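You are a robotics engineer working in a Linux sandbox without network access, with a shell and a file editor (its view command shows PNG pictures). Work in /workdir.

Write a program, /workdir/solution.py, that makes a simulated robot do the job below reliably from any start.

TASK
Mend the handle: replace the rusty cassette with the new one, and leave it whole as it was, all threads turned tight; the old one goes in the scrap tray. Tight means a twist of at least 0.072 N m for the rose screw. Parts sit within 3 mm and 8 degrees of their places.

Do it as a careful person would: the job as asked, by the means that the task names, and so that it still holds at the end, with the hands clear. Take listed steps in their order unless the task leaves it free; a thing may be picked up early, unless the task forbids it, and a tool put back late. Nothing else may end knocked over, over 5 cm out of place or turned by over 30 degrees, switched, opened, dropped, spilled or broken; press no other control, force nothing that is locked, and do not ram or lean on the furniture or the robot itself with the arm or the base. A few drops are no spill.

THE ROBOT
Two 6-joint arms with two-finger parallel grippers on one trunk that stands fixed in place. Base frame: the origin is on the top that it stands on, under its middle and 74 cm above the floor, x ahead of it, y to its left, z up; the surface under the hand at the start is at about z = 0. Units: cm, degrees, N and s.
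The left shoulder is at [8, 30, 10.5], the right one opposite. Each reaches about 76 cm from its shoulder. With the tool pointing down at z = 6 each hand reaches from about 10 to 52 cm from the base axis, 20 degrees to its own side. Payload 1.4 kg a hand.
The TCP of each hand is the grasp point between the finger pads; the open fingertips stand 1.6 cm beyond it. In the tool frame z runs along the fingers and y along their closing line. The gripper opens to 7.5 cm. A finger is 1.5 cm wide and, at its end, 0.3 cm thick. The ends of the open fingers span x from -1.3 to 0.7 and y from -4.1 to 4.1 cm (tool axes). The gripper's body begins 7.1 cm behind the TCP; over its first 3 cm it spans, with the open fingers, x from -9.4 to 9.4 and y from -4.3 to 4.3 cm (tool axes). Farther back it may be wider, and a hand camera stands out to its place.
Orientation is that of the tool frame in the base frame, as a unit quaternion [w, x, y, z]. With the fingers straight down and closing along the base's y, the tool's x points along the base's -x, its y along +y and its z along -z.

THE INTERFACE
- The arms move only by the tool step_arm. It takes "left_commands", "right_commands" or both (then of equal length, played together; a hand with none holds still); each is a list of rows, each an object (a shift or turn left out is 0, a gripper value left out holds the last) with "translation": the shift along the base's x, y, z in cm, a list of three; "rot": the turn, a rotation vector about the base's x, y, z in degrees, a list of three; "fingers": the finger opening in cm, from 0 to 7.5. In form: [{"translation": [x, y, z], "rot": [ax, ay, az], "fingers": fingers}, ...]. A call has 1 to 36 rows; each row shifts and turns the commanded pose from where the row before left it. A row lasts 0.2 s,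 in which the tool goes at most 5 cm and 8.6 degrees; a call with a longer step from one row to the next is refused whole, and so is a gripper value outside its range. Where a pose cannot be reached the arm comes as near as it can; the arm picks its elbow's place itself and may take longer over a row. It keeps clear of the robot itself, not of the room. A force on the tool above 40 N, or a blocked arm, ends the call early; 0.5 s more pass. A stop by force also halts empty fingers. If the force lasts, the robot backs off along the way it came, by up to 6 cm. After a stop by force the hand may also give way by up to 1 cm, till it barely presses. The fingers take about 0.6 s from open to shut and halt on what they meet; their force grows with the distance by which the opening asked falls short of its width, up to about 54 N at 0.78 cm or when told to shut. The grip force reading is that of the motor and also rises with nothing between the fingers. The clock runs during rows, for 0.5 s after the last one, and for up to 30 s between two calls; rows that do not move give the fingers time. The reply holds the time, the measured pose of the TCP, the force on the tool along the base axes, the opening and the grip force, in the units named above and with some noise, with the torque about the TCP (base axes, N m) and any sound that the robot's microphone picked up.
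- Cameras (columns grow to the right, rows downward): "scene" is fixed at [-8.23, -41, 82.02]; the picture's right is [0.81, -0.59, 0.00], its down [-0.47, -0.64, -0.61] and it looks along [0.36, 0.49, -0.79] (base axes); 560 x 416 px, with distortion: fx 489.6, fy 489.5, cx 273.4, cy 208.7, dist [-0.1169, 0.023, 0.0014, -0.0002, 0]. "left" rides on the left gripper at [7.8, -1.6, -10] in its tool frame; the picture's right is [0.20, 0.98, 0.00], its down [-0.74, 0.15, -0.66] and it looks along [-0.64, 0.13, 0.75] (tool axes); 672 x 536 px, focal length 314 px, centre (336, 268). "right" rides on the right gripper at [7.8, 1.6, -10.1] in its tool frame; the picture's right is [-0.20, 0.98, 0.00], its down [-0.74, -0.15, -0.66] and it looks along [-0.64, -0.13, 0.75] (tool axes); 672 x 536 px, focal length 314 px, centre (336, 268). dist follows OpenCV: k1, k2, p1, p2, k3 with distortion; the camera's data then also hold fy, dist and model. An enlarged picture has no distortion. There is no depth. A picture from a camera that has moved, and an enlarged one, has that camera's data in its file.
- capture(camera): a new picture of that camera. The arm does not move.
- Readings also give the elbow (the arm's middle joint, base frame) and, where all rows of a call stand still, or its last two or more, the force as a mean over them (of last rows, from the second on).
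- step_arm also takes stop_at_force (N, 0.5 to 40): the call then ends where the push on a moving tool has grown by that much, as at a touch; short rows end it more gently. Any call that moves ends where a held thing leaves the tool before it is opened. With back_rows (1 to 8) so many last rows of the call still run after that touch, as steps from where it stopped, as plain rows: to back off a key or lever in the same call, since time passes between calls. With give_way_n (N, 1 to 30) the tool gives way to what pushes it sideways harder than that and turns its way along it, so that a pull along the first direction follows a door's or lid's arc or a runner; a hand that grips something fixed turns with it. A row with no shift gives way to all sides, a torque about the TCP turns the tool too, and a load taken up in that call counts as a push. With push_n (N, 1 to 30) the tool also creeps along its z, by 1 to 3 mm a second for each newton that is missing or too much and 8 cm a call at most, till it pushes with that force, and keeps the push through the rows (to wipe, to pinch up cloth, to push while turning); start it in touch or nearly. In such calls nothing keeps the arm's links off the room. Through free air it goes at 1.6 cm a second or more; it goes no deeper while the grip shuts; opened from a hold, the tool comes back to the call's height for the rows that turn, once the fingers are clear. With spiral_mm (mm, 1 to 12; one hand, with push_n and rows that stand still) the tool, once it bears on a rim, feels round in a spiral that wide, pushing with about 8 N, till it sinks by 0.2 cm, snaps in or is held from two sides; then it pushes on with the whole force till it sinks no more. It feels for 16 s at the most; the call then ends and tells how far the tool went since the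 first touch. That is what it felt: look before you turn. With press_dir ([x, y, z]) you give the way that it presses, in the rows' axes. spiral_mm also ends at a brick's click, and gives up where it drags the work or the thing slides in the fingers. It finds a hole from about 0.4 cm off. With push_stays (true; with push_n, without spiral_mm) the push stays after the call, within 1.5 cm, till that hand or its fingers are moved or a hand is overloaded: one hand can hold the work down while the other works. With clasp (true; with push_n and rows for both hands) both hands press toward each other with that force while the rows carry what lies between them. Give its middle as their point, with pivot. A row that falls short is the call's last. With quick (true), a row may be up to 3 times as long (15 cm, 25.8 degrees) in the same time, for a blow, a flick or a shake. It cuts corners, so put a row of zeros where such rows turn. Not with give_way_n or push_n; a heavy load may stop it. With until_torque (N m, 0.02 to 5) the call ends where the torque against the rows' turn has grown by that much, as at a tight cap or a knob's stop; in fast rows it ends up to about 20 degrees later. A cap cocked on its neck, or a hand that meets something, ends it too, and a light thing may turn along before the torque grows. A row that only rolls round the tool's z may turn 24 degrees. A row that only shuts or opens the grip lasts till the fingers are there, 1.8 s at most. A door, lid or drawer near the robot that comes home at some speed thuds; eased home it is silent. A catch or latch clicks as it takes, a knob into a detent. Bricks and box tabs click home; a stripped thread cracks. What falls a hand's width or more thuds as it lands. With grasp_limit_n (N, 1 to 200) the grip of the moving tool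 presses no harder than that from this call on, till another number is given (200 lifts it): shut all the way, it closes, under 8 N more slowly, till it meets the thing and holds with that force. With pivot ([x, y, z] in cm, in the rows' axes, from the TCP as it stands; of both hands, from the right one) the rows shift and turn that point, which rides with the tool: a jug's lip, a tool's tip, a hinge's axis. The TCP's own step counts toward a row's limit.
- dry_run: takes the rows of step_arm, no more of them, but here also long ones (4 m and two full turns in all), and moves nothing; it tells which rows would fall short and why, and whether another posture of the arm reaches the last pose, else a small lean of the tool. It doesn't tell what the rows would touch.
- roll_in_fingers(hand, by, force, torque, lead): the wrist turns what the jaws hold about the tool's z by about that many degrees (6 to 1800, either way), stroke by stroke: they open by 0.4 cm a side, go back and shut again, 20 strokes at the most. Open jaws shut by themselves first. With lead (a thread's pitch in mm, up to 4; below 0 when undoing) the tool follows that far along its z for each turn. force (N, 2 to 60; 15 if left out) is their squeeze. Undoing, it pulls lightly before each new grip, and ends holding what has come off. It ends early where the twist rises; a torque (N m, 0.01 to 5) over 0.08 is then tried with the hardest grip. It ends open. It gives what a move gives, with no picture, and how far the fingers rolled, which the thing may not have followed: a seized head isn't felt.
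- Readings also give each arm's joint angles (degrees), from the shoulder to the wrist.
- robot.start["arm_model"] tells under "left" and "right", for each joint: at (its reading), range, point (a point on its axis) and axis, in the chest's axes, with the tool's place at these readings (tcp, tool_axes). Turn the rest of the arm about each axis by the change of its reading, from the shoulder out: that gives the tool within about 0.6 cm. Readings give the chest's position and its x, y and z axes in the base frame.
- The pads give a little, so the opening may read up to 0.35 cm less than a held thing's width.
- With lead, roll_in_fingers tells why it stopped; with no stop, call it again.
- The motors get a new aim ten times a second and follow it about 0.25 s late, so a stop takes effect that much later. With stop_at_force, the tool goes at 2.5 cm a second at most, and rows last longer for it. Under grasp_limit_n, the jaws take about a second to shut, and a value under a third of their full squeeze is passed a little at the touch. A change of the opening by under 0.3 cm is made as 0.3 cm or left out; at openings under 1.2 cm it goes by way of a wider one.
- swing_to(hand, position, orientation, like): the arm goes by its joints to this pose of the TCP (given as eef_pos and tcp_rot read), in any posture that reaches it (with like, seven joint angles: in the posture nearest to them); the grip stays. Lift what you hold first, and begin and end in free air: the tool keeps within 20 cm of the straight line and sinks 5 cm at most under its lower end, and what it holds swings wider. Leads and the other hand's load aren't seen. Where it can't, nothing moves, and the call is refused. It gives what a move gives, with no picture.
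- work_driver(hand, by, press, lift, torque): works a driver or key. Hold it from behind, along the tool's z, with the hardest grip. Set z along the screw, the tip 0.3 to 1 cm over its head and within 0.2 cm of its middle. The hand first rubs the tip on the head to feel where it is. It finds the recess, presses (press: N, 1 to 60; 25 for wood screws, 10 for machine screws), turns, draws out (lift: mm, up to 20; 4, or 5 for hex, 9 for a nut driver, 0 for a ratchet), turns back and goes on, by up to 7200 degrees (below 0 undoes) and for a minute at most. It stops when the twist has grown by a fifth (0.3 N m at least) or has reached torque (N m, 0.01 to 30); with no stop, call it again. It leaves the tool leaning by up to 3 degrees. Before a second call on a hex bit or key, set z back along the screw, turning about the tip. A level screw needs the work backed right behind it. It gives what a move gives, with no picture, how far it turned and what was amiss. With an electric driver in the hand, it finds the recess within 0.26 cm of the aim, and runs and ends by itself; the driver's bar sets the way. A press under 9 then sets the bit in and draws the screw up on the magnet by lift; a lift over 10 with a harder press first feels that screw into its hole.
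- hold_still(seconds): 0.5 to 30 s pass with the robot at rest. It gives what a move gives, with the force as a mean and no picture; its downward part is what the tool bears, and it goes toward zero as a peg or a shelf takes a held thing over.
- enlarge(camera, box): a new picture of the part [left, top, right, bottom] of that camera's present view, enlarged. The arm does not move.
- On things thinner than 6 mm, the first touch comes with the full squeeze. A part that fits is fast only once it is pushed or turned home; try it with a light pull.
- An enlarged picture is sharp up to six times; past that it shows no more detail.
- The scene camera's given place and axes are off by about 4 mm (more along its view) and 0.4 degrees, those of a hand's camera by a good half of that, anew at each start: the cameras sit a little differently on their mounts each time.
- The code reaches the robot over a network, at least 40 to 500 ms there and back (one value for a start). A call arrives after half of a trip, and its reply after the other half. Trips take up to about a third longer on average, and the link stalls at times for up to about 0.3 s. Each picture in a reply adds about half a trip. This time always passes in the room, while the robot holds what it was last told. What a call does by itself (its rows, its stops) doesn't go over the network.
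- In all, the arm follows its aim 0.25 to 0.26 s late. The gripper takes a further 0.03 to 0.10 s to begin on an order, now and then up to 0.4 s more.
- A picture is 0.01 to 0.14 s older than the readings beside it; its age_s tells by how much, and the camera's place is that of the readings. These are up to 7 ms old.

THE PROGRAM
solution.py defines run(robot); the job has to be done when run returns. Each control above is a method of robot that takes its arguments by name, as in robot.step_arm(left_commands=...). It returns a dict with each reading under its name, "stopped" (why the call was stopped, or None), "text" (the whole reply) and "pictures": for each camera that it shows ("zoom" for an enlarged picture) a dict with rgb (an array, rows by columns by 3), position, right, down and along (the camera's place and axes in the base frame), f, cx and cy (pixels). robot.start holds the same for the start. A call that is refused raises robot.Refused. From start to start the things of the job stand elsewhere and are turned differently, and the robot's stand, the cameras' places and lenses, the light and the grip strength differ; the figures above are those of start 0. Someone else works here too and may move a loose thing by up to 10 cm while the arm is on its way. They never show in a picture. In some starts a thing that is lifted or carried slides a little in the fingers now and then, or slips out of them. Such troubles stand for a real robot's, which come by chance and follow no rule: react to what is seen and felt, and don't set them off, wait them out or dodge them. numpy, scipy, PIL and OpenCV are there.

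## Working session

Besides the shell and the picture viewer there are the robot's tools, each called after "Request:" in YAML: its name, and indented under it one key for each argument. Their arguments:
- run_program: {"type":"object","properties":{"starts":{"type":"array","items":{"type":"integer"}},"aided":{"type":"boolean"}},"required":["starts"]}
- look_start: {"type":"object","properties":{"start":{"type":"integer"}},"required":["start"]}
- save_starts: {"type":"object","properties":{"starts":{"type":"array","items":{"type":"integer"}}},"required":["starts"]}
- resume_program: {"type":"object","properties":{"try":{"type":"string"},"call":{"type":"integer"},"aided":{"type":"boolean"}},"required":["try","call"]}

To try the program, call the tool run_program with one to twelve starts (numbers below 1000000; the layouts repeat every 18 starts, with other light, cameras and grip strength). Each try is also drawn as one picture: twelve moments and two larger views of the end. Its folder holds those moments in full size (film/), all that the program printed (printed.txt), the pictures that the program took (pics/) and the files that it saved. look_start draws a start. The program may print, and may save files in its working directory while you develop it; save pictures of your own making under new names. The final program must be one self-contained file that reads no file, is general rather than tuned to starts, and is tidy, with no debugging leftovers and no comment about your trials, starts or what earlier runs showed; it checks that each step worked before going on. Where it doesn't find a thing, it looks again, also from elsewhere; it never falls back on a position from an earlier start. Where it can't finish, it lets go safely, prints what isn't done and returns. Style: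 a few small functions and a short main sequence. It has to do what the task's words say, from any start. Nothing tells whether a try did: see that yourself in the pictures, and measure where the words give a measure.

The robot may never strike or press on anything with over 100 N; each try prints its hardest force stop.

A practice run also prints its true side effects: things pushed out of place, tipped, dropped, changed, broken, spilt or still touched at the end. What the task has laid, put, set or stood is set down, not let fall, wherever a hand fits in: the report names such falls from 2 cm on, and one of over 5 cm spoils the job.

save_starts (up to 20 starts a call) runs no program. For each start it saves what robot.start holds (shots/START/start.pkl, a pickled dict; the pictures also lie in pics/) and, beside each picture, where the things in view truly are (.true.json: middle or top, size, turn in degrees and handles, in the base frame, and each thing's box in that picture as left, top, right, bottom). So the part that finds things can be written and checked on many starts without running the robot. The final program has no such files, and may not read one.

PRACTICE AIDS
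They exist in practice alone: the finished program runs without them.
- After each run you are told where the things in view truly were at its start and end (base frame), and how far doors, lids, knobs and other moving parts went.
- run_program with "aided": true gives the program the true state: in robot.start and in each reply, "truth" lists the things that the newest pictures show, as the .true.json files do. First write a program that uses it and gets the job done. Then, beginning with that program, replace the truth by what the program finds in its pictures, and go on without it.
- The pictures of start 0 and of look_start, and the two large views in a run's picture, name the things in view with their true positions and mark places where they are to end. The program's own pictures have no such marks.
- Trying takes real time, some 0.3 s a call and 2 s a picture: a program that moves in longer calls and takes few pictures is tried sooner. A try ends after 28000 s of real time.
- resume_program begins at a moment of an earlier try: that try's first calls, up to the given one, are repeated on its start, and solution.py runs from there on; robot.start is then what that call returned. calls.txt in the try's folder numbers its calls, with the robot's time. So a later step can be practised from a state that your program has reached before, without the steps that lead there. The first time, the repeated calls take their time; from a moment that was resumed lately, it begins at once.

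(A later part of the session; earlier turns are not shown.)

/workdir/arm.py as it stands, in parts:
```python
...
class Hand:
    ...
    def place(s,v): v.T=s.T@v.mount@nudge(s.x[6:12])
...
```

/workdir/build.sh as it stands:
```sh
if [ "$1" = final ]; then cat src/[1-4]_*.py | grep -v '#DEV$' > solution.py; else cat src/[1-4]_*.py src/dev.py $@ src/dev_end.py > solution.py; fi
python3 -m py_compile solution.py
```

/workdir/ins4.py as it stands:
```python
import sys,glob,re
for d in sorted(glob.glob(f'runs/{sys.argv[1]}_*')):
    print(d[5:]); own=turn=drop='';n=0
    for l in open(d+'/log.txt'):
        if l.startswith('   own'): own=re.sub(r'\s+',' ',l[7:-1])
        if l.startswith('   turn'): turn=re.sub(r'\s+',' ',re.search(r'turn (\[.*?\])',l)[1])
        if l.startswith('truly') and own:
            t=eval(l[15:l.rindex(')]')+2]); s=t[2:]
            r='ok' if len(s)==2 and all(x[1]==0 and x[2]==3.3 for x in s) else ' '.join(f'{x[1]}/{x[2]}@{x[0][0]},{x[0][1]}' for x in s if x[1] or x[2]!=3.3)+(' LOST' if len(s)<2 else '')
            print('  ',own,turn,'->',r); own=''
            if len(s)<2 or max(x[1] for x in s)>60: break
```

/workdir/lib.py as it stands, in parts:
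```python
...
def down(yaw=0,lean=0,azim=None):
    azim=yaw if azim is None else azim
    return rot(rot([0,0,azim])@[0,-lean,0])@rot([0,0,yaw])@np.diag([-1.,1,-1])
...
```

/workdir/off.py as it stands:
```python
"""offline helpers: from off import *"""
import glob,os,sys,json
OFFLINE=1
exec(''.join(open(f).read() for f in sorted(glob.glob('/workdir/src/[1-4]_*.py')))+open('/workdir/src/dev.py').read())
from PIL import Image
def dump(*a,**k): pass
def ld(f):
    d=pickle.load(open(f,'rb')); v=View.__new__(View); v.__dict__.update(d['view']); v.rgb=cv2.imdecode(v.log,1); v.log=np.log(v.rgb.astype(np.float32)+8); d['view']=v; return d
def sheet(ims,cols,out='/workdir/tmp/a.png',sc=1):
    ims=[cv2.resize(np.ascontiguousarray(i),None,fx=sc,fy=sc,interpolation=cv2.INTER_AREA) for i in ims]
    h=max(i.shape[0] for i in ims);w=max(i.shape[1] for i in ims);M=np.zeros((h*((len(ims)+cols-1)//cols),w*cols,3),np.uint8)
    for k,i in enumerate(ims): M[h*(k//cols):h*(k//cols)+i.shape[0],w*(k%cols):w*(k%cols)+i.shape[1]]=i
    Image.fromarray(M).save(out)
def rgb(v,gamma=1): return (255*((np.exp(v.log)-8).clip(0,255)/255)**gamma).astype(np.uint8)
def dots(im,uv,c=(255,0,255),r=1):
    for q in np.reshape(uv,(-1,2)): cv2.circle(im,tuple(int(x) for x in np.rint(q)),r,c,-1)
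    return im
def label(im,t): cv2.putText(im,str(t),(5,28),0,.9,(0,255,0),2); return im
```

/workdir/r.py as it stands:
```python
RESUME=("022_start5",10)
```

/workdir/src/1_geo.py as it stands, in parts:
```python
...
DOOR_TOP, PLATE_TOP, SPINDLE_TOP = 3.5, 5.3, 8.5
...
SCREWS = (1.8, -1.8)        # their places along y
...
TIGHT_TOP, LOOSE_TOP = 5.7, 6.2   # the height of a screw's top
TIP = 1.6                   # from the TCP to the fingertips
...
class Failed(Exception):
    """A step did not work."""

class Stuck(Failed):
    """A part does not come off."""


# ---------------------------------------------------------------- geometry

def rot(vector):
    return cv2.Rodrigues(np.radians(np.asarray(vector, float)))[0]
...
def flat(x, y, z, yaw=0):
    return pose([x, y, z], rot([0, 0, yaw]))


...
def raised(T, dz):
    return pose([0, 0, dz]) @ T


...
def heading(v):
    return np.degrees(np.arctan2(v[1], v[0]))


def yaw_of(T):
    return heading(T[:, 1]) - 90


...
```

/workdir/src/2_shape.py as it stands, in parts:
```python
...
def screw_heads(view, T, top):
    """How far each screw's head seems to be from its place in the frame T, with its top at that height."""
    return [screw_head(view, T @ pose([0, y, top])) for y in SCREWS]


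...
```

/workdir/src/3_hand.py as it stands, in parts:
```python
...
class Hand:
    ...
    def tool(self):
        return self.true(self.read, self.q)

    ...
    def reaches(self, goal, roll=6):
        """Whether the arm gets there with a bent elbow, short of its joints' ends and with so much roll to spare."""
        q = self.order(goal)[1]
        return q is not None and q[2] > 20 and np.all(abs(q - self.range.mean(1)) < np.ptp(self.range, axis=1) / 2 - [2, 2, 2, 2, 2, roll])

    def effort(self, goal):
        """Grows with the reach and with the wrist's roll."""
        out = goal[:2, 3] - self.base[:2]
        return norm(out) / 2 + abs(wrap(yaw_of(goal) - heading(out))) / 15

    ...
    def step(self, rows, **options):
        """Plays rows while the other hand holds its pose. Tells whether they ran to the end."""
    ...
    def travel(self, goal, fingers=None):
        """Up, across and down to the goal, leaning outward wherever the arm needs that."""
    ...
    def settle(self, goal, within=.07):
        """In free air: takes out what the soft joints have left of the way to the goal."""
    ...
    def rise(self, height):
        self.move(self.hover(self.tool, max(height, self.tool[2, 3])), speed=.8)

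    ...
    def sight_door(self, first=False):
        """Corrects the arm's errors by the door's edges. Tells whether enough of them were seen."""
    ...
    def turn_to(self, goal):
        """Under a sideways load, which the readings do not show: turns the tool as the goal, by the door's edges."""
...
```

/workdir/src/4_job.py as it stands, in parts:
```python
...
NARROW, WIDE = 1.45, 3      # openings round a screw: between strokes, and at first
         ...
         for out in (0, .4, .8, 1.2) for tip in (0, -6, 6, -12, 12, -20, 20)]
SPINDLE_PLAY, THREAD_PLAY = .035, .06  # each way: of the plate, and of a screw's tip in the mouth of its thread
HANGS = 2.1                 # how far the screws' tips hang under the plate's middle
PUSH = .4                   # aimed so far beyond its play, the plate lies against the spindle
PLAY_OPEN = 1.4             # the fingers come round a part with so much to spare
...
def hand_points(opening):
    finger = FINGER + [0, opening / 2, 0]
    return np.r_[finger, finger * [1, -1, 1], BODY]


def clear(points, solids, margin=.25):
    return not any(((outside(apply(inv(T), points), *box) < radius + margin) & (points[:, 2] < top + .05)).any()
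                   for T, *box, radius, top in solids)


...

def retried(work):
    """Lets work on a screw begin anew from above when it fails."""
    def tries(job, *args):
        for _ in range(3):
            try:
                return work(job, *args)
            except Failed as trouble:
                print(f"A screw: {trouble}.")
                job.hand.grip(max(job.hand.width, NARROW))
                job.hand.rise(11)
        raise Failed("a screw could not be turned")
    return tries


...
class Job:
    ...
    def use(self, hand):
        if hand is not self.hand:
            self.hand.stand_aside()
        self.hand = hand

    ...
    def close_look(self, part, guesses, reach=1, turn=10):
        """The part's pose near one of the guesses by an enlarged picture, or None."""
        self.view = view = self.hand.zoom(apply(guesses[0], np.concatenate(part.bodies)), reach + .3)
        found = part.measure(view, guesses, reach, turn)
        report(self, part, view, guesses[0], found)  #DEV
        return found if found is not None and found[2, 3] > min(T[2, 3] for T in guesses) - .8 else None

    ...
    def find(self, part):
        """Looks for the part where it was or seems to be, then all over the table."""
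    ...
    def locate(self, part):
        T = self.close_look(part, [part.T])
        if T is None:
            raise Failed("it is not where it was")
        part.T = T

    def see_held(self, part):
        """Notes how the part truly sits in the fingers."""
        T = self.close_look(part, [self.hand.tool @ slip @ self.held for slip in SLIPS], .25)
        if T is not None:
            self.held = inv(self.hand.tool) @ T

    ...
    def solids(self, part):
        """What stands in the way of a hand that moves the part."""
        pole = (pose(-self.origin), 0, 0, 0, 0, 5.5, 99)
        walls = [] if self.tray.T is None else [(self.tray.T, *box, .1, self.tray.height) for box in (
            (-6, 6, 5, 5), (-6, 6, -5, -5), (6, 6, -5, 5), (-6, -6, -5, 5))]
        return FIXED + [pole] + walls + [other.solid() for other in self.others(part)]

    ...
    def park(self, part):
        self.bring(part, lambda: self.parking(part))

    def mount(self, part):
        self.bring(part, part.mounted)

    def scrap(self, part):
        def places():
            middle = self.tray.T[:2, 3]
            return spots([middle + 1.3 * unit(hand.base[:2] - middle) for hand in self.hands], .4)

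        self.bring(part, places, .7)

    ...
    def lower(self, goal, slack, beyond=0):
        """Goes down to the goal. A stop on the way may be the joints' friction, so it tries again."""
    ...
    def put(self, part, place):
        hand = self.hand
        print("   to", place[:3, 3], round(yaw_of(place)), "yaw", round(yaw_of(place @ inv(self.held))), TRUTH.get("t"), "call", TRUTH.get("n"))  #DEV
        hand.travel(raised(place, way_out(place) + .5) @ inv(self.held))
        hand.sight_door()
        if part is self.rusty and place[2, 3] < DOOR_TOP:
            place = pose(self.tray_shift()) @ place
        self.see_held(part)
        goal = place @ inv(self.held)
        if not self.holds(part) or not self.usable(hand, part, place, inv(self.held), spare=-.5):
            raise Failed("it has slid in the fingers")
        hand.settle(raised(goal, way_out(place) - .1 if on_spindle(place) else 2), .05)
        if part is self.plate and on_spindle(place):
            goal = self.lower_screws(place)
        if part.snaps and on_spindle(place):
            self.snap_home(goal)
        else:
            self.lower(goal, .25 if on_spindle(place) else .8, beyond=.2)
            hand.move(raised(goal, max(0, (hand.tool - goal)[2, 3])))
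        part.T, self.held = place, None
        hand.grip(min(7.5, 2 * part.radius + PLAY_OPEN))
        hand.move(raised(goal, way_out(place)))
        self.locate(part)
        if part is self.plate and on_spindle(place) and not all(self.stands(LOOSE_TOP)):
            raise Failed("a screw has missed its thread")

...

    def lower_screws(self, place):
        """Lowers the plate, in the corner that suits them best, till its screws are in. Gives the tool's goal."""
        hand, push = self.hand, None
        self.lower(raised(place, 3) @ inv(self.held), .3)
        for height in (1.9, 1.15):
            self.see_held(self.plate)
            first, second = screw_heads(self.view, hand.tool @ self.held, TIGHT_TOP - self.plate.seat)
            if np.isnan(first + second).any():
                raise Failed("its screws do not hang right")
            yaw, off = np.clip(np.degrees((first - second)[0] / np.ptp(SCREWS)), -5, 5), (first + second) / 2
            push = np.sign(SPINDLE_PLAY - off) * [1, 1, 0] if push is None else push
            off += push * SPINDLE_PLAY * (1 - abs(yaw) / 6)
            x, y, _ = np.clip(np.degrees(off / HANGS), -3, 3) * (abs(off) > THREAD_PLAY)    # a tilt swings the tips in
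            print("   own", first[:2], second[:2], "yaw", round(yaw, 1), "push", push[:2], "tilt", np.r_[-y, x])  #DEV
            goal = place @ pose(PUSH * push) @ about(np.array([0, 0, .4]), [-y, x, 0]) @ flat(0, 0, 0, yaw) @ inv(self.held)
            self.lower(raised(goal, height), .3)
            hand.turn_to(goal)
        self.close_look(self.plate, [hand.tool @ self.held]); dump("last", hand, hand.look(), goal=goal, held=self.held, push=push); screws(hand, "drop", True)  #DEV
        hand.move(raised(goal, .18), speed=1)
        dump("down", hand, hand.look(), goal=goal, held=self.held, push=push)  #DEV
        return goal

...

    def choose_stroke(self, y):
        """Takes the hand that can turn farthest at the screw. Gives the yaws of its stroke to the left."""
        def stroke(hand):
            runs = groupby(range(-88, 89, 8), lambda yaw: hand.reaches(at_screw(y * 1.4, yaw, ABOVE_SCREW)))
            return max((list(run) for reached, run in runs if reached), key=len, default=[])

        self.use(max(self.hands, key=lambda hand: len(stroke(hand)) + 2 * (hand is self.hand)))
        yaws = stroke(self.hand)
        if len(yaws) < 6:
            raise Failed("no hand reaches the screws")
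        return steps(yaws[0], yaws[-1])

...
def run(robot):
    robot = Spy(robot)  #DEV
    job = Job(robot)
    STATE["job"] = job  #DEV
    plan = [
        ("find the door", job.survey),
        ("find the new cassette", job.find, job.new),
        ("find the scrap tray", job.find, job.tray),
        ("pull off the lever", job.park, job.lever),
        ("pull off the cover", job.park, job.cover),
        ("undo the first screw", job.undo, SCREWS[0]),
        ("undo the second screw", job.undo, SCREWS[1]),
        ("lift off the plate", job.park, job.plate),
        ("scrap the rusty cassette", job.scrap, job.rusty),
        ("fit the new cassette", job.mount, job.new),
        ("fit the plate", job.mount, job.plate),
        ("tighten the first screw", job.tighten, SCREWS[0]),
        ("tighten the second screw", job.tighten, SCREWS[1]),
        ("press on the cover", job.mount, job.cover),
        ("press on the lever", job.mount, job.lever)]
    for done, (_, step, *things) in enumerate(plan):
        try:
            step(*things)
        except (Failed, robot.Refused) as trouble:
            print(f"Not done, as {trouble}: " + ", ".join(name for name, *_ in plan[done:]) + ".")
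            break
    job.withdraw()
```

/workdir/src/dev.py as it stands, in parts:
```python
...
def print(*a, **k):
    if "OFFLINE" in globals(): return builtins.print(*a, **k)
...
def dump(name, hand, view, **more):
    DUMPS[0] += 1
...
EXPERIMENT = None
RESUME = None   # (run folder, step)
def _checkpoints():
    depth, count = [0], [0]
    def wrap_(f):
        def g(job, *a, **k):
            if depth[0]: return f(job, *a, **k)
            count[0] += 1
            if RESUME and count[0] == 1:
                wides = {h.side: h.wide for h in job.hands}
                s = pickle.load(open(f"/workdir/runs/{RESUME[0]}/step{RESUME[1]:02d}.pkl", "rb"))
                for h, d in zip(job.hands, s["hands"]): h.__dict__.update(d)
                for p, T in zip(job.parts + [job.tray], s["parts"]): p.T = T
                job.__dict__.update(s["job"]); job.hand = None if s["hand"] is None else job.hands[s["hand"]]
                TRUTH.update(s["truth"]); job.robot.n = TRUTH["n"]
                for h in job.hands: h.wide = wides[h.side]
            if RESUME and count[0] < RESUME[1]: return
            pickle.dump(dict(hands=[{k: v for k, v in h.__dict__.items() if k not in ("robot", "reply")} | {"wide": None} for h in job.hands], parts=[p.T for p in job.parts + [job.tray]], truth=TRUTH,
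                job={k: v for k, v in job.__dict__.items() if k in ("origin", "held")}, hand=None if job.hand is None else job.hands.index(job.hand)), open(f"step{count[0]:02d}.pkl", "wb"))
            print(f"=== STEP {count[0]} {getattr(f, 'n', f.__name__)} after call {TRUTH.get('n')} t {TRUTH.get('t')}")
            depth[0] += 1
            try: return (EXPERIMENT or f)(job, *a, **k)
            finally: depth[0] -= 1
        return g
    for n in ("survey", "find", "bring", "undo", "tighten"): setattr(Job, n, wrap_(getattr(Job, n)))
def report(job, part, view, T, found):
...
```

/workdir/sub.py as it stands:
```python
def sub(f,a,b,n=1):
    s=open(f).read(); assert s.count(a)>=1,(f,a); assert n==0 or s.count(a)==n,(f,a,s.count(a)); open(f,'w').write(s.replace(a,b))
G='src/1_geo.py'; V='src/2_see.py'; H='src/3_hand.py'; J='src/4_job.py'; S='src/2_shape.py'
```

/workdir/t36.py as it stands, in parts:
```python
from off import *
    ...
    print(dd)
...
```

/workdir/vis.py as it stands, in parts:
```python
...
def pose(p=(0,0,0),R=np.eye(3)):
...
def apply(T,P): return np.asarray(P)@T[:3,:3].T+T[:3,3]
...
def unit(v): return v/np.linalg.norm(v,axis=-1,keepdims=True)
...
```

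Request:
run_program:
  starts: [238,239,240,241,242,243,244,245,246,247,248,249]
  aided: true

```text
start 238: the program ran to its end; ended at 667 s after 433 calls; force stops 0; side effects: none; picture: runs/091_start238/film.png
truly, at the start (base frame, cm): new cassette middle [13.8, -6.8, 0.5], turned -51.0 degrees; rose cover middle [28.0, -2.5, 4.8], turned -90.0 degrees; door lever middle [28.0, 2.4, 8.1], turned -90.0 degrees; handle scrap top [36.3, 20.9, 0.4], turned -111.0 degrees; scrap tray middle [36.3, 20.9, 1.1], turned -111.0 degrees; cross screwdriver middle [21.3, 31.2, 1.5], turned -109.0 degrees; door handle leaflet middle [57.9, 0.4, 13.3], turned -80.0 degrees
truly, at the end (base frame, cm): new cassette middle [13.8, -6.8, 0.5], turned -51.0 degrees; rose plate middle [21.6, 12.1, 3.9], turned -135.0 degrees; rose screw middle [22.8, 13.3, 3.3], turned -36.0 degrees; rose screw middle [20.3, 10.8, 3.3], turned -145.0 degrees; rose cover middle [24.1, 4.5, 4.8], turned -90.0 degrees; door lever middle [33.8, -5.7, 2.8], turned -90.0 degrees; rusty cassette middle [34.1, 21.8, 1.8], turned 2.0 degrees; handle scrap top [36.3, 21.0, 0.4], turned -111.0 degrees; cross screwdriver middle [21.3, 31.2, 1.5], turned -109.0 degrees; scrap tray middle [36.3, 21.0, 1.1], turned -111.0 degrees
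A screw: the fingers do not come down round the screw.
The rusty cassette: it is not where it was.
Not done, as the rusty cassette cannot be found: scrap the rusty cassette, fit the new cassette, fit the plate, tighten the first screw, tighten the second screw, press on the cover, press on the lever.
RESULT ended 667.1

start 239: the program ran to its end; ended at 1362 s after 713 calls; force stops 1, the hardest at 40 N; side effects: none; picture: runs/091_start239/film.png
truly, at the start (base frame, cm): new cassette middle [19.7, -23.1, 0.5], turned -162.0 degrees; rose cover middle [33.0, -7.5, 4.8], turned -90.0 degrees; door lever middle [33.0, -2.6, 8.1], turned -90.0 degrees; handle scrap top [46.1, 24.4, 0.4], turned -105.0 degrees; scrap tray middle [46.1, 24.4, 1.1], turned -105.0 degrees; door handle leaflet middle [65.0, -11.7, 13.3], turned -97.0 degrees
truly, at the end (base frame, cm): rose cover middle [33.0, -7.5, 4.8], turned -90.0 degrees; door lever middle [33.0, -2.6, 8.1], turned -90.0 degrees; rusty cassette middle [44.6, 24.6, 0.9], turned -30.0 degrees; handle scrap top [46.1, 24.4, 0.4], turned -105.0 degrees; scrap tray middle [46.1, 24.4, 1.1], turned -105.0 degrees; cross screwdriver middle [20.1, 12.4, 1.5], turned -58.0 degrees
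RESULT ended 1361.7

start 240: the program ran to its end; ended at 1448 s after 715 calls; force stops 0; side effects: none; picture: runs/091_start240/film.png
truly, at the start (base frame, cm): new cassette middle [45.7, -30.2, 0.5], turned 122.0 degrees; rose cover middle [33.0, -7.5, 4.8], turned -90.0 degrees; door lever middle [33.0, -2.6, 8.1], turned -90.0 degrees; handle scrap top [47.9, 10.0, 0.4], turned -84.0 degrees; cross screwdriver middle [21.7, 20.5, 1.5], turned -128.0 degrees; scrap tray middle [47.9, 10.0, 1.1], turned -84.0 degrees; door handle leaflet middle [68.7, -3.9, 13.3], turned -92.0 degrees
truly, at the end (base frame, cm): rose cover middle [33.0, -7.5, 4.8], turned -90.0 degrees; door lever middle [33.0, -2.6, 8.1], turned -90.0 degrees; rusty cassette middle [46.7, 10.8, 0.9], turned -60.0 degrees; handle scrap top [48.0, 10.0, 0.4], turned -84.0 degrees; cross screwdriver middle [21.7, 20.5, 1.5], turned -128.0 degrees
The new cassette: it is not where it was.
RESULT ended 1448.2

start 241: the program ran to its end; ended at 1336 s after 761 calls; force stops 1, the hardest at 40 N; side effects: none; picture: runs/091_start241/film.png
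truly, at the start (base frame, cm): new cassette middle [17.6, -20.1, 0.5], turned 5.0 degrees; rose cover middle [33.0, -7.5, 4.8], turned -90.0 degrees; door lever middle [33.0, -2.6, 8.1], turned -90.0 degrees; handle scrap top [45.1, 23.2, 0.4], turned -109.0 degrees; scrap tray middle [45.1, 23.2, 1.1], turned -109.0 degrees; cross screwdriver middle [18.9, 16.7, 1.5], turned -115.0 degrees; door handle leaflet middle [64.3, -7.8, 13.3], turned -86.0 degrees
truly, at the end (base frame, cm): rose cover middle [33.0, -7.5, 4.8], turned -90.0 degrees; door lever middle [33.0, -2.6, 8.1], turned -90.0 degrees; rusty cassette middle [43.8, 23.2, 0.9], turned -30.0 degrees; handle scrap top [45.1, 23.2, 0.4], turned -109.0 degrees; cross screwdriver middle [18.9, 16.7, 1.5], turned -115.0 degrees; scrap tray middle [45.1, 23.2, 1.1], turned -109.0 degrees
RESULT ended 1335.9

start 242: the program ran to its end; ended at 1086 s after 726 calls; force stops 0; side effects: none; picture: runs/091_start242/film.png
truly, at the start (base frame, cm): new cassette middle [29.6, -14.8, 0.5], turned 86.0 degrees; rose cover middle [28.0, -2.5, 4.8], turned -90.0 degrees; door lever middle [28.0, 2.4, 8.1], turned -90.0 degrees; handle scrap top [40.9, 28.2, 0.4], turned -97.0 degrees; scrap tray middle [40.9, 28.2, 1.1], turned -97.0 degrees; cross screwdriver middle [20.7, 29.5, 1.5], turned -122.0 degrees; door handle leaflet middle [61.0, 2.5, 13.3], turned -98.0 degrees
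truly, at the end (base frame, cm): new cassette middle [28.0, -2.5, 4.0], turned 91.0 degrees; rose plate middle [34.5, -7.8, 3.9], turned 45.0 degrees; rose screw middle [33.2, -9.1, 3.3], turned -131.0 degrees; rose screw middle [32.8, -2.0, 3.8], turned -161.0 degrees; rose cover middle [23.8, 4.2, 4.8], turned -89.0 degrees; door lever middle [22.6, -5.5, 2.8], turned -90.0 degrees; rusty cassette middle [39.2, 28.4, 0.9], turned -90.0 degrees; handle scrap top [40.9, 28.2, 0.4], turned -97.0 degrees; cross screwdriver middle [20.7, 29.5, 1.5], turned -122.0 degrees; scrap tray middle [40.9, 28.2, 1.1], turned -97.0 degrees
The plate: it has slipped out of the fingers.
The rusty cassette: the tray was not under it.
The rusty cassette: the tray was not under it.
The rusty cassette: the left hand was stopped on its way.
The rusty cassette: the tray was not under it.
The plate: a screw has missed its thread.
The plate: a screw has missed its thread.
The plate: its screws do not hang right.
The plate: a screw has missed its thread.
The plate: its screws do not hang right.
The plate: its screws do not hang right.
The plate: its screws do not hang right.
The plate: its screws do not hang right.
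Not done, as the plate could not be moved: fit the plate, tighten the first screw, tighten the second screw, press on the cover, press on the lever.
RESULT ended 1085.6

start 243: the program ran to its end; ended at 1291 s after 731 calls; force stops 0; side effects: none; picture: runs/091_start243/film.png
truly, at the start (base frame, cm): new cassette middle [31.0, -16.8, 0.5], turned 157.0 degrees; rose cover middle [33.0, -7.5, 4.8], turned -90.0 degrees; door lever middle [33.0, -2.6, 8.1], turned -90.0 degrees; handle scrap top [41.6, 19.9, 0.4], turned -116.0 degrees; scrap tray middle [41.6, 19.9, 1.1], turned -116.0 degrees; cross screwdriver middle [26.9, 26.5, 1.5], turned -66.0 degrees; door handle leaflet middle [61.3, 6.0, 13.3], turned -90.0 degrees
truly, at the end (base frame, cm): new cassette middle [33.0, -7.5, 4.0], turned 90.0 degrees; rose plate middle [33.0, -7.5, 4.9], turned -90.0 degrees; rose screw middle [33.0, -5.7, 4.3], turned 85.0 degrees; rose screw middle [33.0, -9.3, 4.3], turned -129.0 degrees; rose cover middle [33.0, -7.5, 4.8], turned -90.0 degrees; door lever middle [32.9, -2.6, 8.1], turned -89.0 degrees; rusty cassette middle [40.2, 20.2, 0.9], turned -60.0 degrees; handle scrap top [41.6, 19.9, 0.4], turned -116.0 degrees; cross screwdriver middle [26.9, 26.5, 1.5], turned -66.0 degrees; scrap tray middle [41.6, 19.9, 1.1], turned -116.0 degrees
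The new cassette: it has slid in the fingers.
RESULT ended 1291.4

start 244: the program ran to its end; ended at 1202 s after 698 calls; force stops 0; side effects: none; picture: runs/091_start244/film.png
truly, at the start (base frame, cm): new cassette middle [16.9, -7.6, 0.5], turned 165.0 degrees; rose cover middle [33.0, -12.5, 4.8], turned -90.0 degrees; door lever middle [33.0, -7.6, 8.1], turned -90.0 degrees; handle scrap top [43.0, 19.4, 0.4], turned -69.0 degrees; scrap tray middle [43.0, 19.4, 1.1], turned -69.0 degrees; cross screwdriver middle [26.5, 20.7, 1.5], turned -103.0 degrees; door handle leaflet middle [64.8, -12.9, 13.3], turned -83.0 degrees
truly, at the end (base frame, cm): rose cover middle [33.0, -12.5, 4.8], turned -90.0 degrees; door lever middle [33.0, -7.6, 8.1], turned -90.0 degrees; rusty cassette middle [41.4, 20.0, 0.9], turned -60.0 degrees; handle scrap top [43.0, 19.4, 0.4], turned -69.0 degrees; cross screwdriver middle [26.5, 20.7, 1.5], turned -103.0 degrees; scrap tray middle [43.0, 19.4, 1.1], turned -69.0 degrees
RESULT ended 1201.9

start 245: the program ran to its end; ended at 1140 s after 672 calls; force stops 0; side effects: none; picture: runs/091_start245/film.png
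truly, at the start (base frame, cm): new cassette middle [18.8, -15.7, 0.5], turned 123.0 degrees; rose cover middle [28.0, -2.5, 4.8], turned -90.0 degrees; door lever middle [28.0, 2.4, 8.1], turned -90.0 degrees; handle scrap top [36.3, 30.4, 0.4], turned -90.0 degrees; scrap tray middle [36.3, 30.4, 1.1], turned -90.0 degrees; cross screwdriver middle [20.8, 21.8, 1.5], turned -56.0 degrees; door handle leaflet middle [60.0, -3.4, 13.3], turned -94.0 degrees
truly, at the end (base frame, cm): new cassette middle [28.0, -2.5, 4.0], turned 90.0 degrees; rose plate middle [28.0, -2.5, 4.9], turned -91.0 degrees; rose screw middle [28.0, -0.7, 4.3], turned -25.0 degrees; rose screw middle [28.0, -4.3, 4.3], turned -164.0 degrees; rose cover middle [28.0, -2.5, 4.8], turned -89.0 degrees; door lever middle [28.0, 2.4, 8.1], turned -90.0 degrees; rusty cassette middle [34.7, 30.4, 0.9], turned 0.0 degrees; handle scrap top [36.3, 30.4, 0.4], turned -90.0 degrees; scrap tray middle [36.3, 30.4, 1.1], turned -90.0 degrees; cross screwdriver middle [20.8, 21.8, 1.5], turned -56.0 degrees
RESULT ended 1139.8

start 246: the program ran to its end; ended at 1365 s after 909 calls; force stops 0; side effects: none; picture: runs/091_start246/film.png
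truly, at the start (base frame, cm): new cassette middle [32.7, -25.4, 0.5], turned -123.0 degrees; rose cover middle [23.0, -22.5, 4.8], turned -90.0 degrees; door lever middle [23.0, -17.6, 8.1], turned -90.0 degrees; handle scrap top [33.5, 0.7, 0.4], turned -90.0 degrees; door handle leaflet middle [57.0, -5.0, 13.3], turned -84.0 degrees; scrap tray middle [33.5, 0.7, 1.1], turned -90.0 degrees; cross screwdriver middle [15.1, 4.8, 1.5], turned -84.0 degrees
truly, at the end (base frame, cm): new cassette middle [23.0, -22.5, 4.0], turned -90.0 degrees; rose cover middle [23.0, -22.5, 4.8], turned -86.0 degrees; door lever middle [23.0, -17.6, 8.1], turned -90.0 degrees; cross screwdriver middle [15.1, 4.8, 1.5], turned -84.0 degrees
The plate: a screw has missed its thread.
The plate: a screw has missed its thread.
The plate: a screw has missed its thread.
The cover: it is not where it was.
The lever: the right hand was stopped on its way.
RESULT ended 1365.0

start 247: the program ran to its end; ended at 1338 s after 721 calls; force stops 0; side effects: none; picture: runs/091_start247/film.png
truly, at the start (base frame, cm): new cassette middle [19.1, -21.5, 0.5], turned -31.0 degrees; rose cover middle [33.0, -17.5, 4.8], turned -90.0 degrees; door lever middle [33.0, -12.6, 8.1], turned -90.0 degrees; handle scrap top [41.1, 14.9, 0.4], turned -70.0 degrees; scrap tray middle [41.1, 14.9, 1.1], turned -70.0 degrees; cross screwdriver middle [25.4, 8.9, 1.5], turned -102.0 degrees; door handle leaflet middle [64.3, -5.1, 13.3], turned -91.0 degrees
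truly, at the end (base frame, cm): rose cover middle [33.0, -17.5, 4.8], turned -91.0 degrees; door lever middle [33.0, -12.6, 8.1], turned -90.0 degrees; rusty cassette middle [40.7, 14.2, 0.9], turned -60.0 degrees; handle scrap top [41.1, 14.9, 0.4], turned -70.0 degrees; scrap tray middle [41.1, 14.9, 1.1], turned -70.0 degrees; cross screwdriver middle [25.4, 8.9, 1.5], turned -102.0 degrees
RESULT ended 1337.7

start 248: the program ran to its end; ended at 1358 s after 743 calls; force stops 0; side effects: none; picture: runs/091_start248/film.png
truly, at the start (base frame, cm): new cassette middle [28.7, -20.9, 0.5], turned 159.0 degrees; rose cover middle [33.0, -7.5, 4.8], turned -90.0 degrees; door lever middle [33.0, -2.6, 8.1], turned -90.0 degrees; handle scrap top [45.5, 25.9, 0.4], turned -67.0 degrees; scrap tray middle [45.5, 25.9, 1.1], turned -67.0 degrees; cross screwdriver middle [31.9, 19.5, 1.5], turned -93.0 degrees; door handle leaflet middle [67.8, 1.9, 13.3], turned -96.0 degrees
truly, at the end (base frame, cm): rose cover middle [33.0, -7.5, 4.8], turned -96.0 degrees; door lever middle [33.0, -2.6, 8.1], turned -90.0 degrees; rusty cassette middle [44.2, 26.1, 0.9], turned 61.0 degrees; handle scrap top [45.5, 25.9, 0.4], turned -67.0 degrees; cross screwdriver middle [31.9, 19.5, 1.5], turned -93.0 degrees; scrap tray middle [45.5, 25.9, 1.1], turned -67.0 degrees
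The cover: it is not where it was.
RESULT ended 1357.7

start 249: the program ran to its end; ended at 833 s after 552 calls; force stops 0; side effects: none; picture: runs/091_start249/film.png
truly, at the start (base frame, cm): new cassette middle [33.9, -24.7, 0.5], turned -72.0 degrees; rose cover middle [28.0, -2.5, 4.8], turned -90.0 degrees; door lever middle [28.0, 2.4, 8.1], turned -90.0 degrees; handle scrap top [41.0, 29.5, 0.4], turned -63.0 degrees; scrap tray middle [41.0, 29.5, 1.1], turned -63.0 degrees; cross screwdriver middle [21.2, 32.2, 1.5], turned -122.0 degrees; door handle leaflet middle [57.2, -4.7, 13.3], turned -95.0 degrees
truly, at the end (base frame, cm): new cassette middle [28.0, -2.5, 4.0], turned -91.0 degrees; rose plate middle [21.6, 12.0, 3.9], turned -135.0 degrees; rose screw middle [24.9, 0.0, 3.8], turned 118.0 degrees; rose screw middle [20.5, 10.6, 3.3], turned -151.0 degrees; rose cover middle [28.0, 9.3, 4.8], turned -90.0 degrees; door lever middle [22.4, -5.7, 2.8], turned -90.0 degrees; rusty cassette middle [39.6, 29.7, 0.9], turned -30.0 degrees; handle scrap top [41.0, 29.5, 0.4], turned -63.0 degrees; cross screwdriver middle [21.2, 32.2, 1.5], turned -122.0 degrees; scrap tray middle [41.0, 29.5, 1.1], turned -63.0 degrees
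The rusty cassette: the tray was not under it.
The plate: a screw has missed its thread.
The plate: a screw has missed its thread.
The plate: its screws do not hang right.
The plate: the left hand was stopped on its way.
The plate: its screws do not hang right.
The plate: its screws do not hang right.
The plate: its screws do not hang right.
The plate: its screws do not hang right.
Not done, as the plate could not be moved: fit the plate, tighten the first screw, tighten the second screw, press on the cover, press on the lever.
RESULT ended 833.3
```

```bash
cd /workdir; cp -r src src_bak10; python3 ins4.py 091 | sed 's/yaw/y/;s/push//;s/tilt//'
```

```text
091_start238
091_start239
   [-0.1 0. ] [0.13 0. ] y -3.6  [1. 1.]  [-0. 0.] [-0.15 0.1 0.4 ] -> ok
   [-0.08 -0.04] [0.09 0.01] y -2.8  [1. 1.]  [-0. 0.] [-0.17 -0.01 -0.09] -> ok
   [-0.09 -0.01] [0.08 0. ] y -2.7  [1. 1.]  [-0. 0.] [ 0.03 -0.06 0.09] -> ok
091_start240
   [-0.03 -0.07] [-0.04 -0.04] y 0.1  [1. 1.]  [ 0. -0.] [-0.08 0.04 0.24] -> ok
   [-0.04 -0.04] [-0.03 -0.02] y -0.1  [1. 1.]  [-0. -0.] [-0.16 -0.15 0.24] -> ok
   [-0.04 -0.06] [-0.02 -0.03] y -0.4  [1. 1.]  [0. 0.] [-0.04 0.12 -0.03] -> ok
091_start241
   [ 0. -0.03] [-0.02 -0.04] y 0.4  [1. 1.]  [0. 0.] [ 0.01 -0.08 -0.07] -> ok
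   [-0.02 -0.03] [-0.04 -0.07] y 0.3  [1. 1.]  [ 0. -0.] [-0.03 -0.03 0.38] -> ok
   [ 0.01 -0.02] [-0.04 -0.02] y 0.8  [1. 1.]  [-0. 0.] [-0.21 0.05 0.23] -> ok
091_start242
   [-0.05 0.03] [-0.22 0.01] y 2.8  [1. 1.]  [-0. -3.] [-0.03 -0.19 0.13] -> 15/3.3@0.2,-1.9
   [-0.22 -0.02] [-0.11 -0.02] y -1.7  [1. 1.]  [-0. -3.] [-0.14 -0.02 0.27] -> 34/4.3@0.4,-1.9 84/3.1@4.8,0.5
091_start243
   [ 0.01 -0.04] [ 0. -0.06] y 0.1  [1. 1.]  [0. 0.] [-0.01 -0.2 0.07] -> ok
   [-0.02 -0.05] [-0.07 -0.02] y 0.8  [1. 1.]  [ 0. -0.] [-0.05 -0.08 -0.03] -> ok
   [-0.04 -0.03] [-0.01 -0.02] y -0.5  [1. 1.]  [-0. 0.] [0.08 0.1 0.01] -> ok
091_start244
   [-0.04 -0.02] [-0.01 -0.03] y -0.5  [1. 1.]  [-0. 0.] [ 0.05 -0.02 -0.25] -> ok
   [-0.03 -0.03] [-0.02 -0.05] y -0.3  [1. 1.]  [0. 0.] [ 0.11 0.09 -0.04] -> ok
   [-0.06 -0.04] [-0.03 -0.05] y -0.4  [1. 1.]  [ 0. -0.] [ 0.08 -0.19 0.11] -> ok
091_start245
   [-0.02 -0.04] [-0.01 -0.07] y -0.3  [1. 1.]  [0. 0.] [-0.19 0.06 -0.07] -> ok
   [-0.03 -0.03] [ 0.01 -0.03] y -0.7  [1. 1.]  [0. 0.] [-0.16 -0.07 0.23] -> ok
   [-0.05 -0.02] [ 0.01 -0.01] y -0.9  [1. 1.]  [-0. 0.] [-0.13 0.06 -0.04] -> ok
091_start246
   [-0.01 -0.02] [-0.02 -0.01] y 0.1  [1. 1.]  [-0. 0.] [-0.08 -0.16 0.15] -> ok
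   [ 0. -0.01] [0.23 0.06] y -3.6  [-1. 1.]  [-0. 2.68] [ 0.17 0.13 -0.28] -> 9/3.4@0.1,-1.7
   [-0.12 -0.05] [0.23 0.11] y -5.0  [-1. 1.]  [-0. 0.] [0.11 0.14 0.11] -> 19/3.3@-0.2,-1.8
   [-0.16 -0.03] [-0.16 -0.02] y 0.0  [1. 1.]  [-0. -3.] [-0.01 -0.18 -0.03] -> 13/3.3@-0.2,1.9 12/3.4@-0.2,-1.7
   [-0.2 0.08] [-0.21 0.12] y 0.1  [ 1. -1.]  [-1.79 -3. ] [ 0.02 -0. -0.1 ] -> ok
   [-0.03 -0.03] [-0.03 -0.03] y 0.0  [1. 1.]  [-0. 0.] [-0.17 0.14 0.29] -> ok
091_start247
   [ 0.01 -0.06] [-0.03 -0.02] y 0.7  [1. 1.]  [0. 0.] [-0.16 0.08 -0.01] -> ok
   [ 0.01 -0.05] [-0.04 -0.03] y 0.8  [1. 1.]  [0. 0.] [-0.02 0.08 -0.21] -> ok
   [ 0.06 -0.04] [-0.08 -0.01] y 2.3  [1. 1.]  [0. 0.] [-0.18 0.09 0.19] -> ok
091_start248
   [0.22 0.09] [0.18 0.09] y 0.5  [-1. -1.]  [-1.64 3. ] [-0.06 -0.04 -0.02] -> ok
   [ 0. -0.02] [-0.06 -0.01] y 0.9  [1. 1.]  [-0. 0.] [0.02 0.2 0.07] -> ok
   [-0.01 -0.08] [-0.06 -0.07] y 0.8  [1. 1.]  [ 0. -0.] [-0.09 0.03 -0.07] -> ok
091_start249
   [ 0.01 -0.08] [-0.01 0. ] y 0.3  [1. 1.]  [0. 0.] [-0.08 0.05 0.17] -> 13/3.4@-0.1,-1.7
   [-0.04 -0.04] [-0.22 -0.07] y 2.9  [1. 1.]  [ 0. -3.] [-0.1 -0.14 -0.21] -> 84/3.1@-3.1,2.5 36/4.2@-0.4,-2.0
```

```bash
cd /workdir && OMP_NUM_THREADS=1 python3 t36.py 091_start246 | sed -n 12,22p; OMP_NUM_THREADS=1 python3 t36.py 091_start248 | head -9;  OMP_NUM_THREADS=1 python3 t36.py 091_start249 | head -9; OMP_NUM_THREADS=1 python3 t36.py 091_start239 | head -6; OMP_NUM_THREADS=1 python3 t36.py 091_start242 | head -10
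```

```text
d038_locate  [0.  0.  4.5] yaw 0.0 tool 45 | [-0.04 -0.04] [-0.04 -0.03] seated
d039_held    [0.  0.1 4.5] yaw -0.1 tool 45 | [-0.04 -0.05] [-0.02 -0.04] seated
d040_held    [ 6.4 -5.5  7. ] yaw -44.9 tool 45 | [-0.01  0.  ] [0.26 0.05] 
d041_locate  [ 6.5 -5.4  3.5] yaw -44.9 tool 45 | [-0.02 -0.01] [0.25 0.05] 
d042_locate  [ 6.4 -5.5  3.5] yaw -45.0 tool 45 | [-0.02  0.  ] [0.25 0.05] 
d043_held    [0.2 0.2 9.5] yaw -0.5 tool 45 | [ 0.   -0.01] [0.23 0.06] 
d044_held    [-0.1 -0.   7.6] yaw 0.0 tool 45 | [ 0.01 -0.01] [0.23 0.06] 
d045_held    [-0.2  0.   6.3] yaw -3.8 tool 45 | [ 0.   -0.01] [0.23 0.06] 
d046_held    [-0.2  0.1  5.6] yaw -3.1 tool 45 | [ 0.   -0.01] [0.23 0.06] 
d049_locate  [-0.1 -0.   4.5] yaw -0.0 tool 42 | [-0.01 -0.02] [0.16 0.31] seated
d052_locate  [0.  0.  4.5] yaw 0.0 tool 32 | [-0.01 -0.02] [0.18 0.31] seated
runs/091_start248
d016_locate  [-0.  -0.   4.5] yaw -0.0 tool 45 | [-0.02 -0.02] [-0.02  0.01] seated
d017_held    [ 0.  -0.   4.5] yaw 0.0 tool 45 | [-0.04  0.  ] [-0.07  0.03] seated
d018_held    [-6.7 14.2  6.8] yaw -45.5 tool 46 | [0.22 0.07] [0.21 0.07] 
d019_locate  [-6.4 14.5  3.6] yaw -45.0 tool 46 | [0.23 0.07] [0.22 0.08] 
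d028_locate  [-6.3 14.4  3.6] yaw -44.8 tool 45 | [0.24 0.07] [0.22 0.08] 
d029_held    [ 0.  -0.2  9.3] yaw -0.3 tool 45 | [0.22 0.1 ] [0.19 0.09] 
d030_held    [-0.   0.   7.6] yaw 0.0 tool 45 | [0.22 0.1 ] [0.19 0.09] 
d031_held    [-0.1 -0.   6.4] yaw 0.1 tool 45 | [0.22 0.09] [0.18 0.09] 
runs/091_start249
d019_locate  [ 0.  -0.   4.5] yaw -0.0 tool 15 | [ 0.   -0.05] [-0.02  0.04] seated
d020_held    [-0.   0.   4.4] yaw 0.1 tool 15 | [ 0.02 -0.07] [-0.01 -0.01] seated
d021_held    [-6.3 14.4  6.9] yaw -45.1 tool 15 | [-0.02 -0.07] [-0.02  0.01] 
d022_locate  [-6.5 14.6  3.6] yaw -44.9 tool 15 | [-0.02 -0.07] [-0.02  0.01] 
d042_locate  [-6.4 14.6  3.5] yaw -44.8 tool 15 | [-0.01 -0.06] [-0.01  0.01] 
d043_held    [ 0.1 -0.1  9.5] yaw -0.0 tool 15 | [ 0.01 -0.09] [-0.02  0.  ] 
d044_held    [0.  0.1 7.5] yaw 0.2 tool 15 | [ 0.   -0.09] [-0.01 -0.01] 
d045_held    [0.2 0.2 6.5] yaw 0.2 tool 15 | [ 0.01 -0.08] [-0.01  0.  ] 
runs/091_start239
d016_locate  [-0.   0.   4.5] yaw -0.0 tool -1 | [ 0.01 -0.02] [-0.01  0.02] seated
d017_held    [ 0.  -0.   4.5] yaw -0.5 tool 0 | [-0.02 -0.02] [0.   0.03] seated
d018_held    [ 6.5 -5.4  6.9] yaw -49.5 tool 4 | [-0.1  -0.04] [0.14 0.01] 
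d019_locate  [ 6.4 -5.5  3.4] yaw -47.3 tool 7 | [-0.18 -0.04] [0.21 0.01] 
d030_locate  [ 6.4 -5.5  3.4] yaw -45.4 tool -2 | [-0.12 -0.03] [0.14 0.  ] 
runs/091_start242
d017_locate  [-0.1  0.   4.6] yaw -0.0 tool -165 | [ 0.03 -0.03] [0.02 0.02] seated
d018_held    [-0.1  0.   4.7] yaw 0.0 tool -165 | [ 0.13 -0.04] [0.12 0.03] seated
d020_locate  [0.1 0.  4.6] yaw -0.0 tool -58 | [-0.02  0.03] [-0.03  0.03] seated
d021_locate  [0.  0.  4.6] yaw -0.0 tool -165 | [0.   0.03] [0.   0.03] seated
d022_held    [-0.1  0.   4.6] yaw 0.4 tool -165 | [ 0.03 -0.02] [ 0.   -0.02] seated
d023_held    [-6.4 14.6  7.1] yaw -225.6 tool 196 | [-0.06 -0.01] [-0.01 -0.02] 
d024_locate  [-6.3 14.4  3.5] yaw -224.4 tool 195 | [-0.06 -0.01] [-0.23 -0.03] 
d071_locate  [-6.3 14.4  3.5] yaw -224.2 tool 195 | [-0.06 -0.01] [-0.23 -0.03] 
d072_held    [0.2 0.1 9.5] yaw -180.2 tool 195 | [-0.07  0.01] [-0.24 -0.02] 
```

```bash
cd /workdir; python3 - <<'E'
from sub import *
sub(G,'''class Stuck(Failed):
    """A part does not come off."""
''','''class Stuck(Failed):
    """A part does not come off."""


class Askew(Exception):
    """The plate's screws do not meet their threads."""
''')
a=open(J).read(); i=a.index('    def lower_screws(self, place):'); j=a.index('        self.close_look(self.plate, [hand.tool @ self.held]); dump("last"')
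a=a[:i]+'''    def lower_screws(self, place):
        """Lowers the plate in the same corner till its screws are in. Gives the tool's goal."""
        hand = self.hand
        self.lower(raised(place, 3) @ inv(self.held), .3)
        for height in (1.9, 1.15):
            self.see_held(self.plate)
            yaw, amiss = fit_of(hanging(self.view, hand.tool @ self.held))
            print("   own", *hanging(self.view, hand.tool @ self.held) - SPINDLE_PLAY, "yaw", round(yaw, 1), "amiss", round(amiss, 2))  #DEV
            if not amiss < 1.25:
                raise Askew("its screws do not hang right")
            goal = place @ flat(PUSH, PUSH, 0, yaw) @ inv(self.held)
            self.lower(raised(goal, height), .3)
            hand.turn_to(goal)
'''+a[j:]
a=a.replace(', push=push','')
open(J,'w').write(a)
sub(J,'raise Failed("a screw has missed its thread")','raise Askew("a screw has missed its thread")')
sub(J,'''SPINDLE_PLAY, THREAD_PLAY = .035, .06  # each way: of the plate, and of a screw's tip in the mouth of its thread
HANGS = 2.1                 # how far the screws' tips hang under the plate's middle
''','''SPINDLE_PLAY = .035         # of the plate, each way
HEAD = .87                  # a screw head's width
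''')
sub(J,'''def retried(work):''','''def hanging(view, T):
    """How far each screw in the plate at T hangs from where it is lifted out of its thread."""
    return np.array(screw_heads(view, T, TIGHT_TOP - DOOR_TOP - 1))[:, :2] + SPINDLE_PLAY


def fit_of(offsets):
    """The plate's yaw that brings its screws over their threads, and what is left, in shares of what they bear."""
    x, y = offsets[0] - offsets[1]
    yaw = np.degrees(x / np.ptp(SCREWS))
    return yaw, np.max(abs(np.r_[offsets.mean(0) - SPINDLE_PLAY * abs(yaw) / 6, y, yaw]) / [.045, .045, .045, 4])


def retried(work):''')
sub(J,'''    def scrap(self, part):''','''    def mount_plate(self):
        for _ in range(6):
            self.centre_screws()
            try:
                return self.mount(self.plate)
            except Askew as trouble:
                print(f"The plate: {trouble}.")
                self.park(self.plate)
        raise Failed("the screws do not enter their threads")

    def scrap(self, part):''')
sub(J,'''    def choose_stroke(self, y):''','''    def centre_screws(self):
        """Sees to it that the screws hang rightly in the parked plate."""
        for _ in range(12):
            self.find(self.plate)
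            offsets = hanging(self.view, self.plate.T)
            print("   hang", *offsets, np.round(fit_of(offsets), 2))  #DEV
            if fit_of(offsets)[1] < 1:
                return
            if not np.isnan(offsets).any():
                worse = norm(offsets * [1, 2], axis=1).argmax()
                with suppress(Failed):
                    self.push_screw(worse, offsets[worse])
        raise Failed("the screws do not hang rightly in the plate")

    def push_screw(self, index, offset):
        """With the hand at rest, closes the fingers farther and farther, till one has pushed the head into place."""
        plate, way = self.plate, -unit(offset)
        spot = [*[0, SCREWS[index]] + .3 * way - SPINDLE_PLAY, plate.height + .17 + TIP]
        ways = [(hand, pose(spot, down(heading(way) + turn))) for hand in self.hands for turn in (90, -90)]
        ways = [(hand, G) for hand, G in ways if hand.reaches(plate.T @ G)
                and clear(apply(plate.T @ G, hand_points(WIDE)), self.solids(plate))]
        if not ways:
            raise Failed("no hand reaches the screw")
        hand, G = min(ways, key=lambda way: way[0].effort(plate.T @ way[1]) - 3 * (way[0] is self.hand))
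        self.use(hand)
        hand.travel(raised(plate.T @ G, 2), fingers=WIDE)
        hand.sight_door()
        self.locate(plate)
        hand.settle(flat(*plate.T[:3, 3] + [0, 0, .6], yaw_of(plate.T)) @ G)
        self.locate(plate)
        hand.settle(flat(*plate.T[:3, 3], yaw_of(plate.T)) @ G, .05)
        opening = HEAD + 2 * (.3 + .1)
        for _ in range(8):
            hand.step([{"fingers": opening}, {}, {"fingers": WIDE}, {}])
            self.locate(plate)
            left = -hanging(self.view, plate.T)[index] @ way
            print("   pushed", round(opening, 2), round(left, 3), hanging(self.view, plate.T)[index], (inv(plate.T @ G) @ hand.tool)[:3, 3])  #DEV
            if not left > .015:
                break
            opening = max(opening - 1.8 * left, HEAD + .1)
        hand.rise(hand.tool[2, 3] + 2)

    def choose_stroke(self, y):''')
sub(J,'("fit the plate", job.mount, job.plate)','("fit the plate", job.mount_plate)')
sub('src/dev.py','"bring", "undo", "tighten")','"bring", "undo", "tighten", "mount_plate")')
E
cat > x9.py <<'E'
_m = Job.mount_plate
def mount_plate(job):
    _m(job)
    for k in range(2):
        job.park(job.plate); _m(job)
Job.mount_plate = mount_plate
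E
for s in 248 242 249 246; do grep -o "=== STEP 11.*" runs/091_start$s/log.txt; done
echo 'RESUME=("091_start248",11)
def mp(job):
    EXP_f(job); raise SystemError
' > r.py; python3 - <<'E'
s=open('/workdir/src/dev.py').read()
s=s.replace('''            try: return (EXPERIMENT or f)(job, *a, **k)''','''            if RESUME and count[0] > RESUME[-1]: raise SystemError
            try: return (EXPERIMENT or f)(job, *a, **k)''')
open('/workdir/src/dev.py','w').write(s)
E
echo 'RESUME=("091_start248",11)' > r.py; sh build.sh r.py
```

```text
=== STEP 11 bring after call 332 t 667.3
=== STEP 11 bring after call 399 t 682.1
=== STEP 11 bring after call 303 t 534.5
=== STEP 11 bring after call 297 t 543.1
```

Request:
resume_program:
  try: "091_start248"
  call: 332
  aided: true

```text
start 248: the program ran to its end; ended at 852 s after 137 calls; force stops 0; side effects: none; picture: runs/092_start248/film.png
truly, at the start (base frame, cm): new cassette middle [28.7, -20.9, 0.5], turned 159.0 degrees; rose cover middle [33.0, -7.5, 4.8], turned -90.0 degrees; door lever middle [33.0, -2.6, 8.1], turned -90.0 degrees; handle scrap top [45.5, 25.9, 0.4], turned -67.0 degrees; scrap tray middle [45.5, 25.9, 1.1], turned -67.0 degrees; cross screwdriver middle [31.9, 19.5, 1.5], turned -93.0 degrees; door handle leaflet middle [67.8, 1.9, 13.3], turned -96.0 degrees
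truly, at the end (base frame, cm): new cassette middle [33.0, -7.5, 4.0], turned 91.0 degrees; rose plate middle [33.0, -7.5, 4.9], turned -90.0 degrees; rose screw middle [33.0, -5.7, 4.7], turned 4.0 degrees; rose screw middle [33.0, -9.3, 4.7], turned -111.0 degrees; rose cover middle [34.6, 0.5, 4.8], turned -95.0 degrees; door lever middle [38.7, -10.6, 2.8], turned -90.0 degrees; rusty cassette middle [44.2, 26.1, 0.9], turned 61.0 degrees; handle scrap top [45.5, 25.9, 0.4], turned -67.0 degrees; cross screwdriver middle [31.9, 19.5, 1.5], turned -93.0 degrees; scrap tray middle [45.5, 25.9, 1.1], turned -67.0 degrees; door handle leaflet middle [67.8, 1.9, 13.3], turned -96.0 degrees
RESULT CRASH SystemError() 851.2
```

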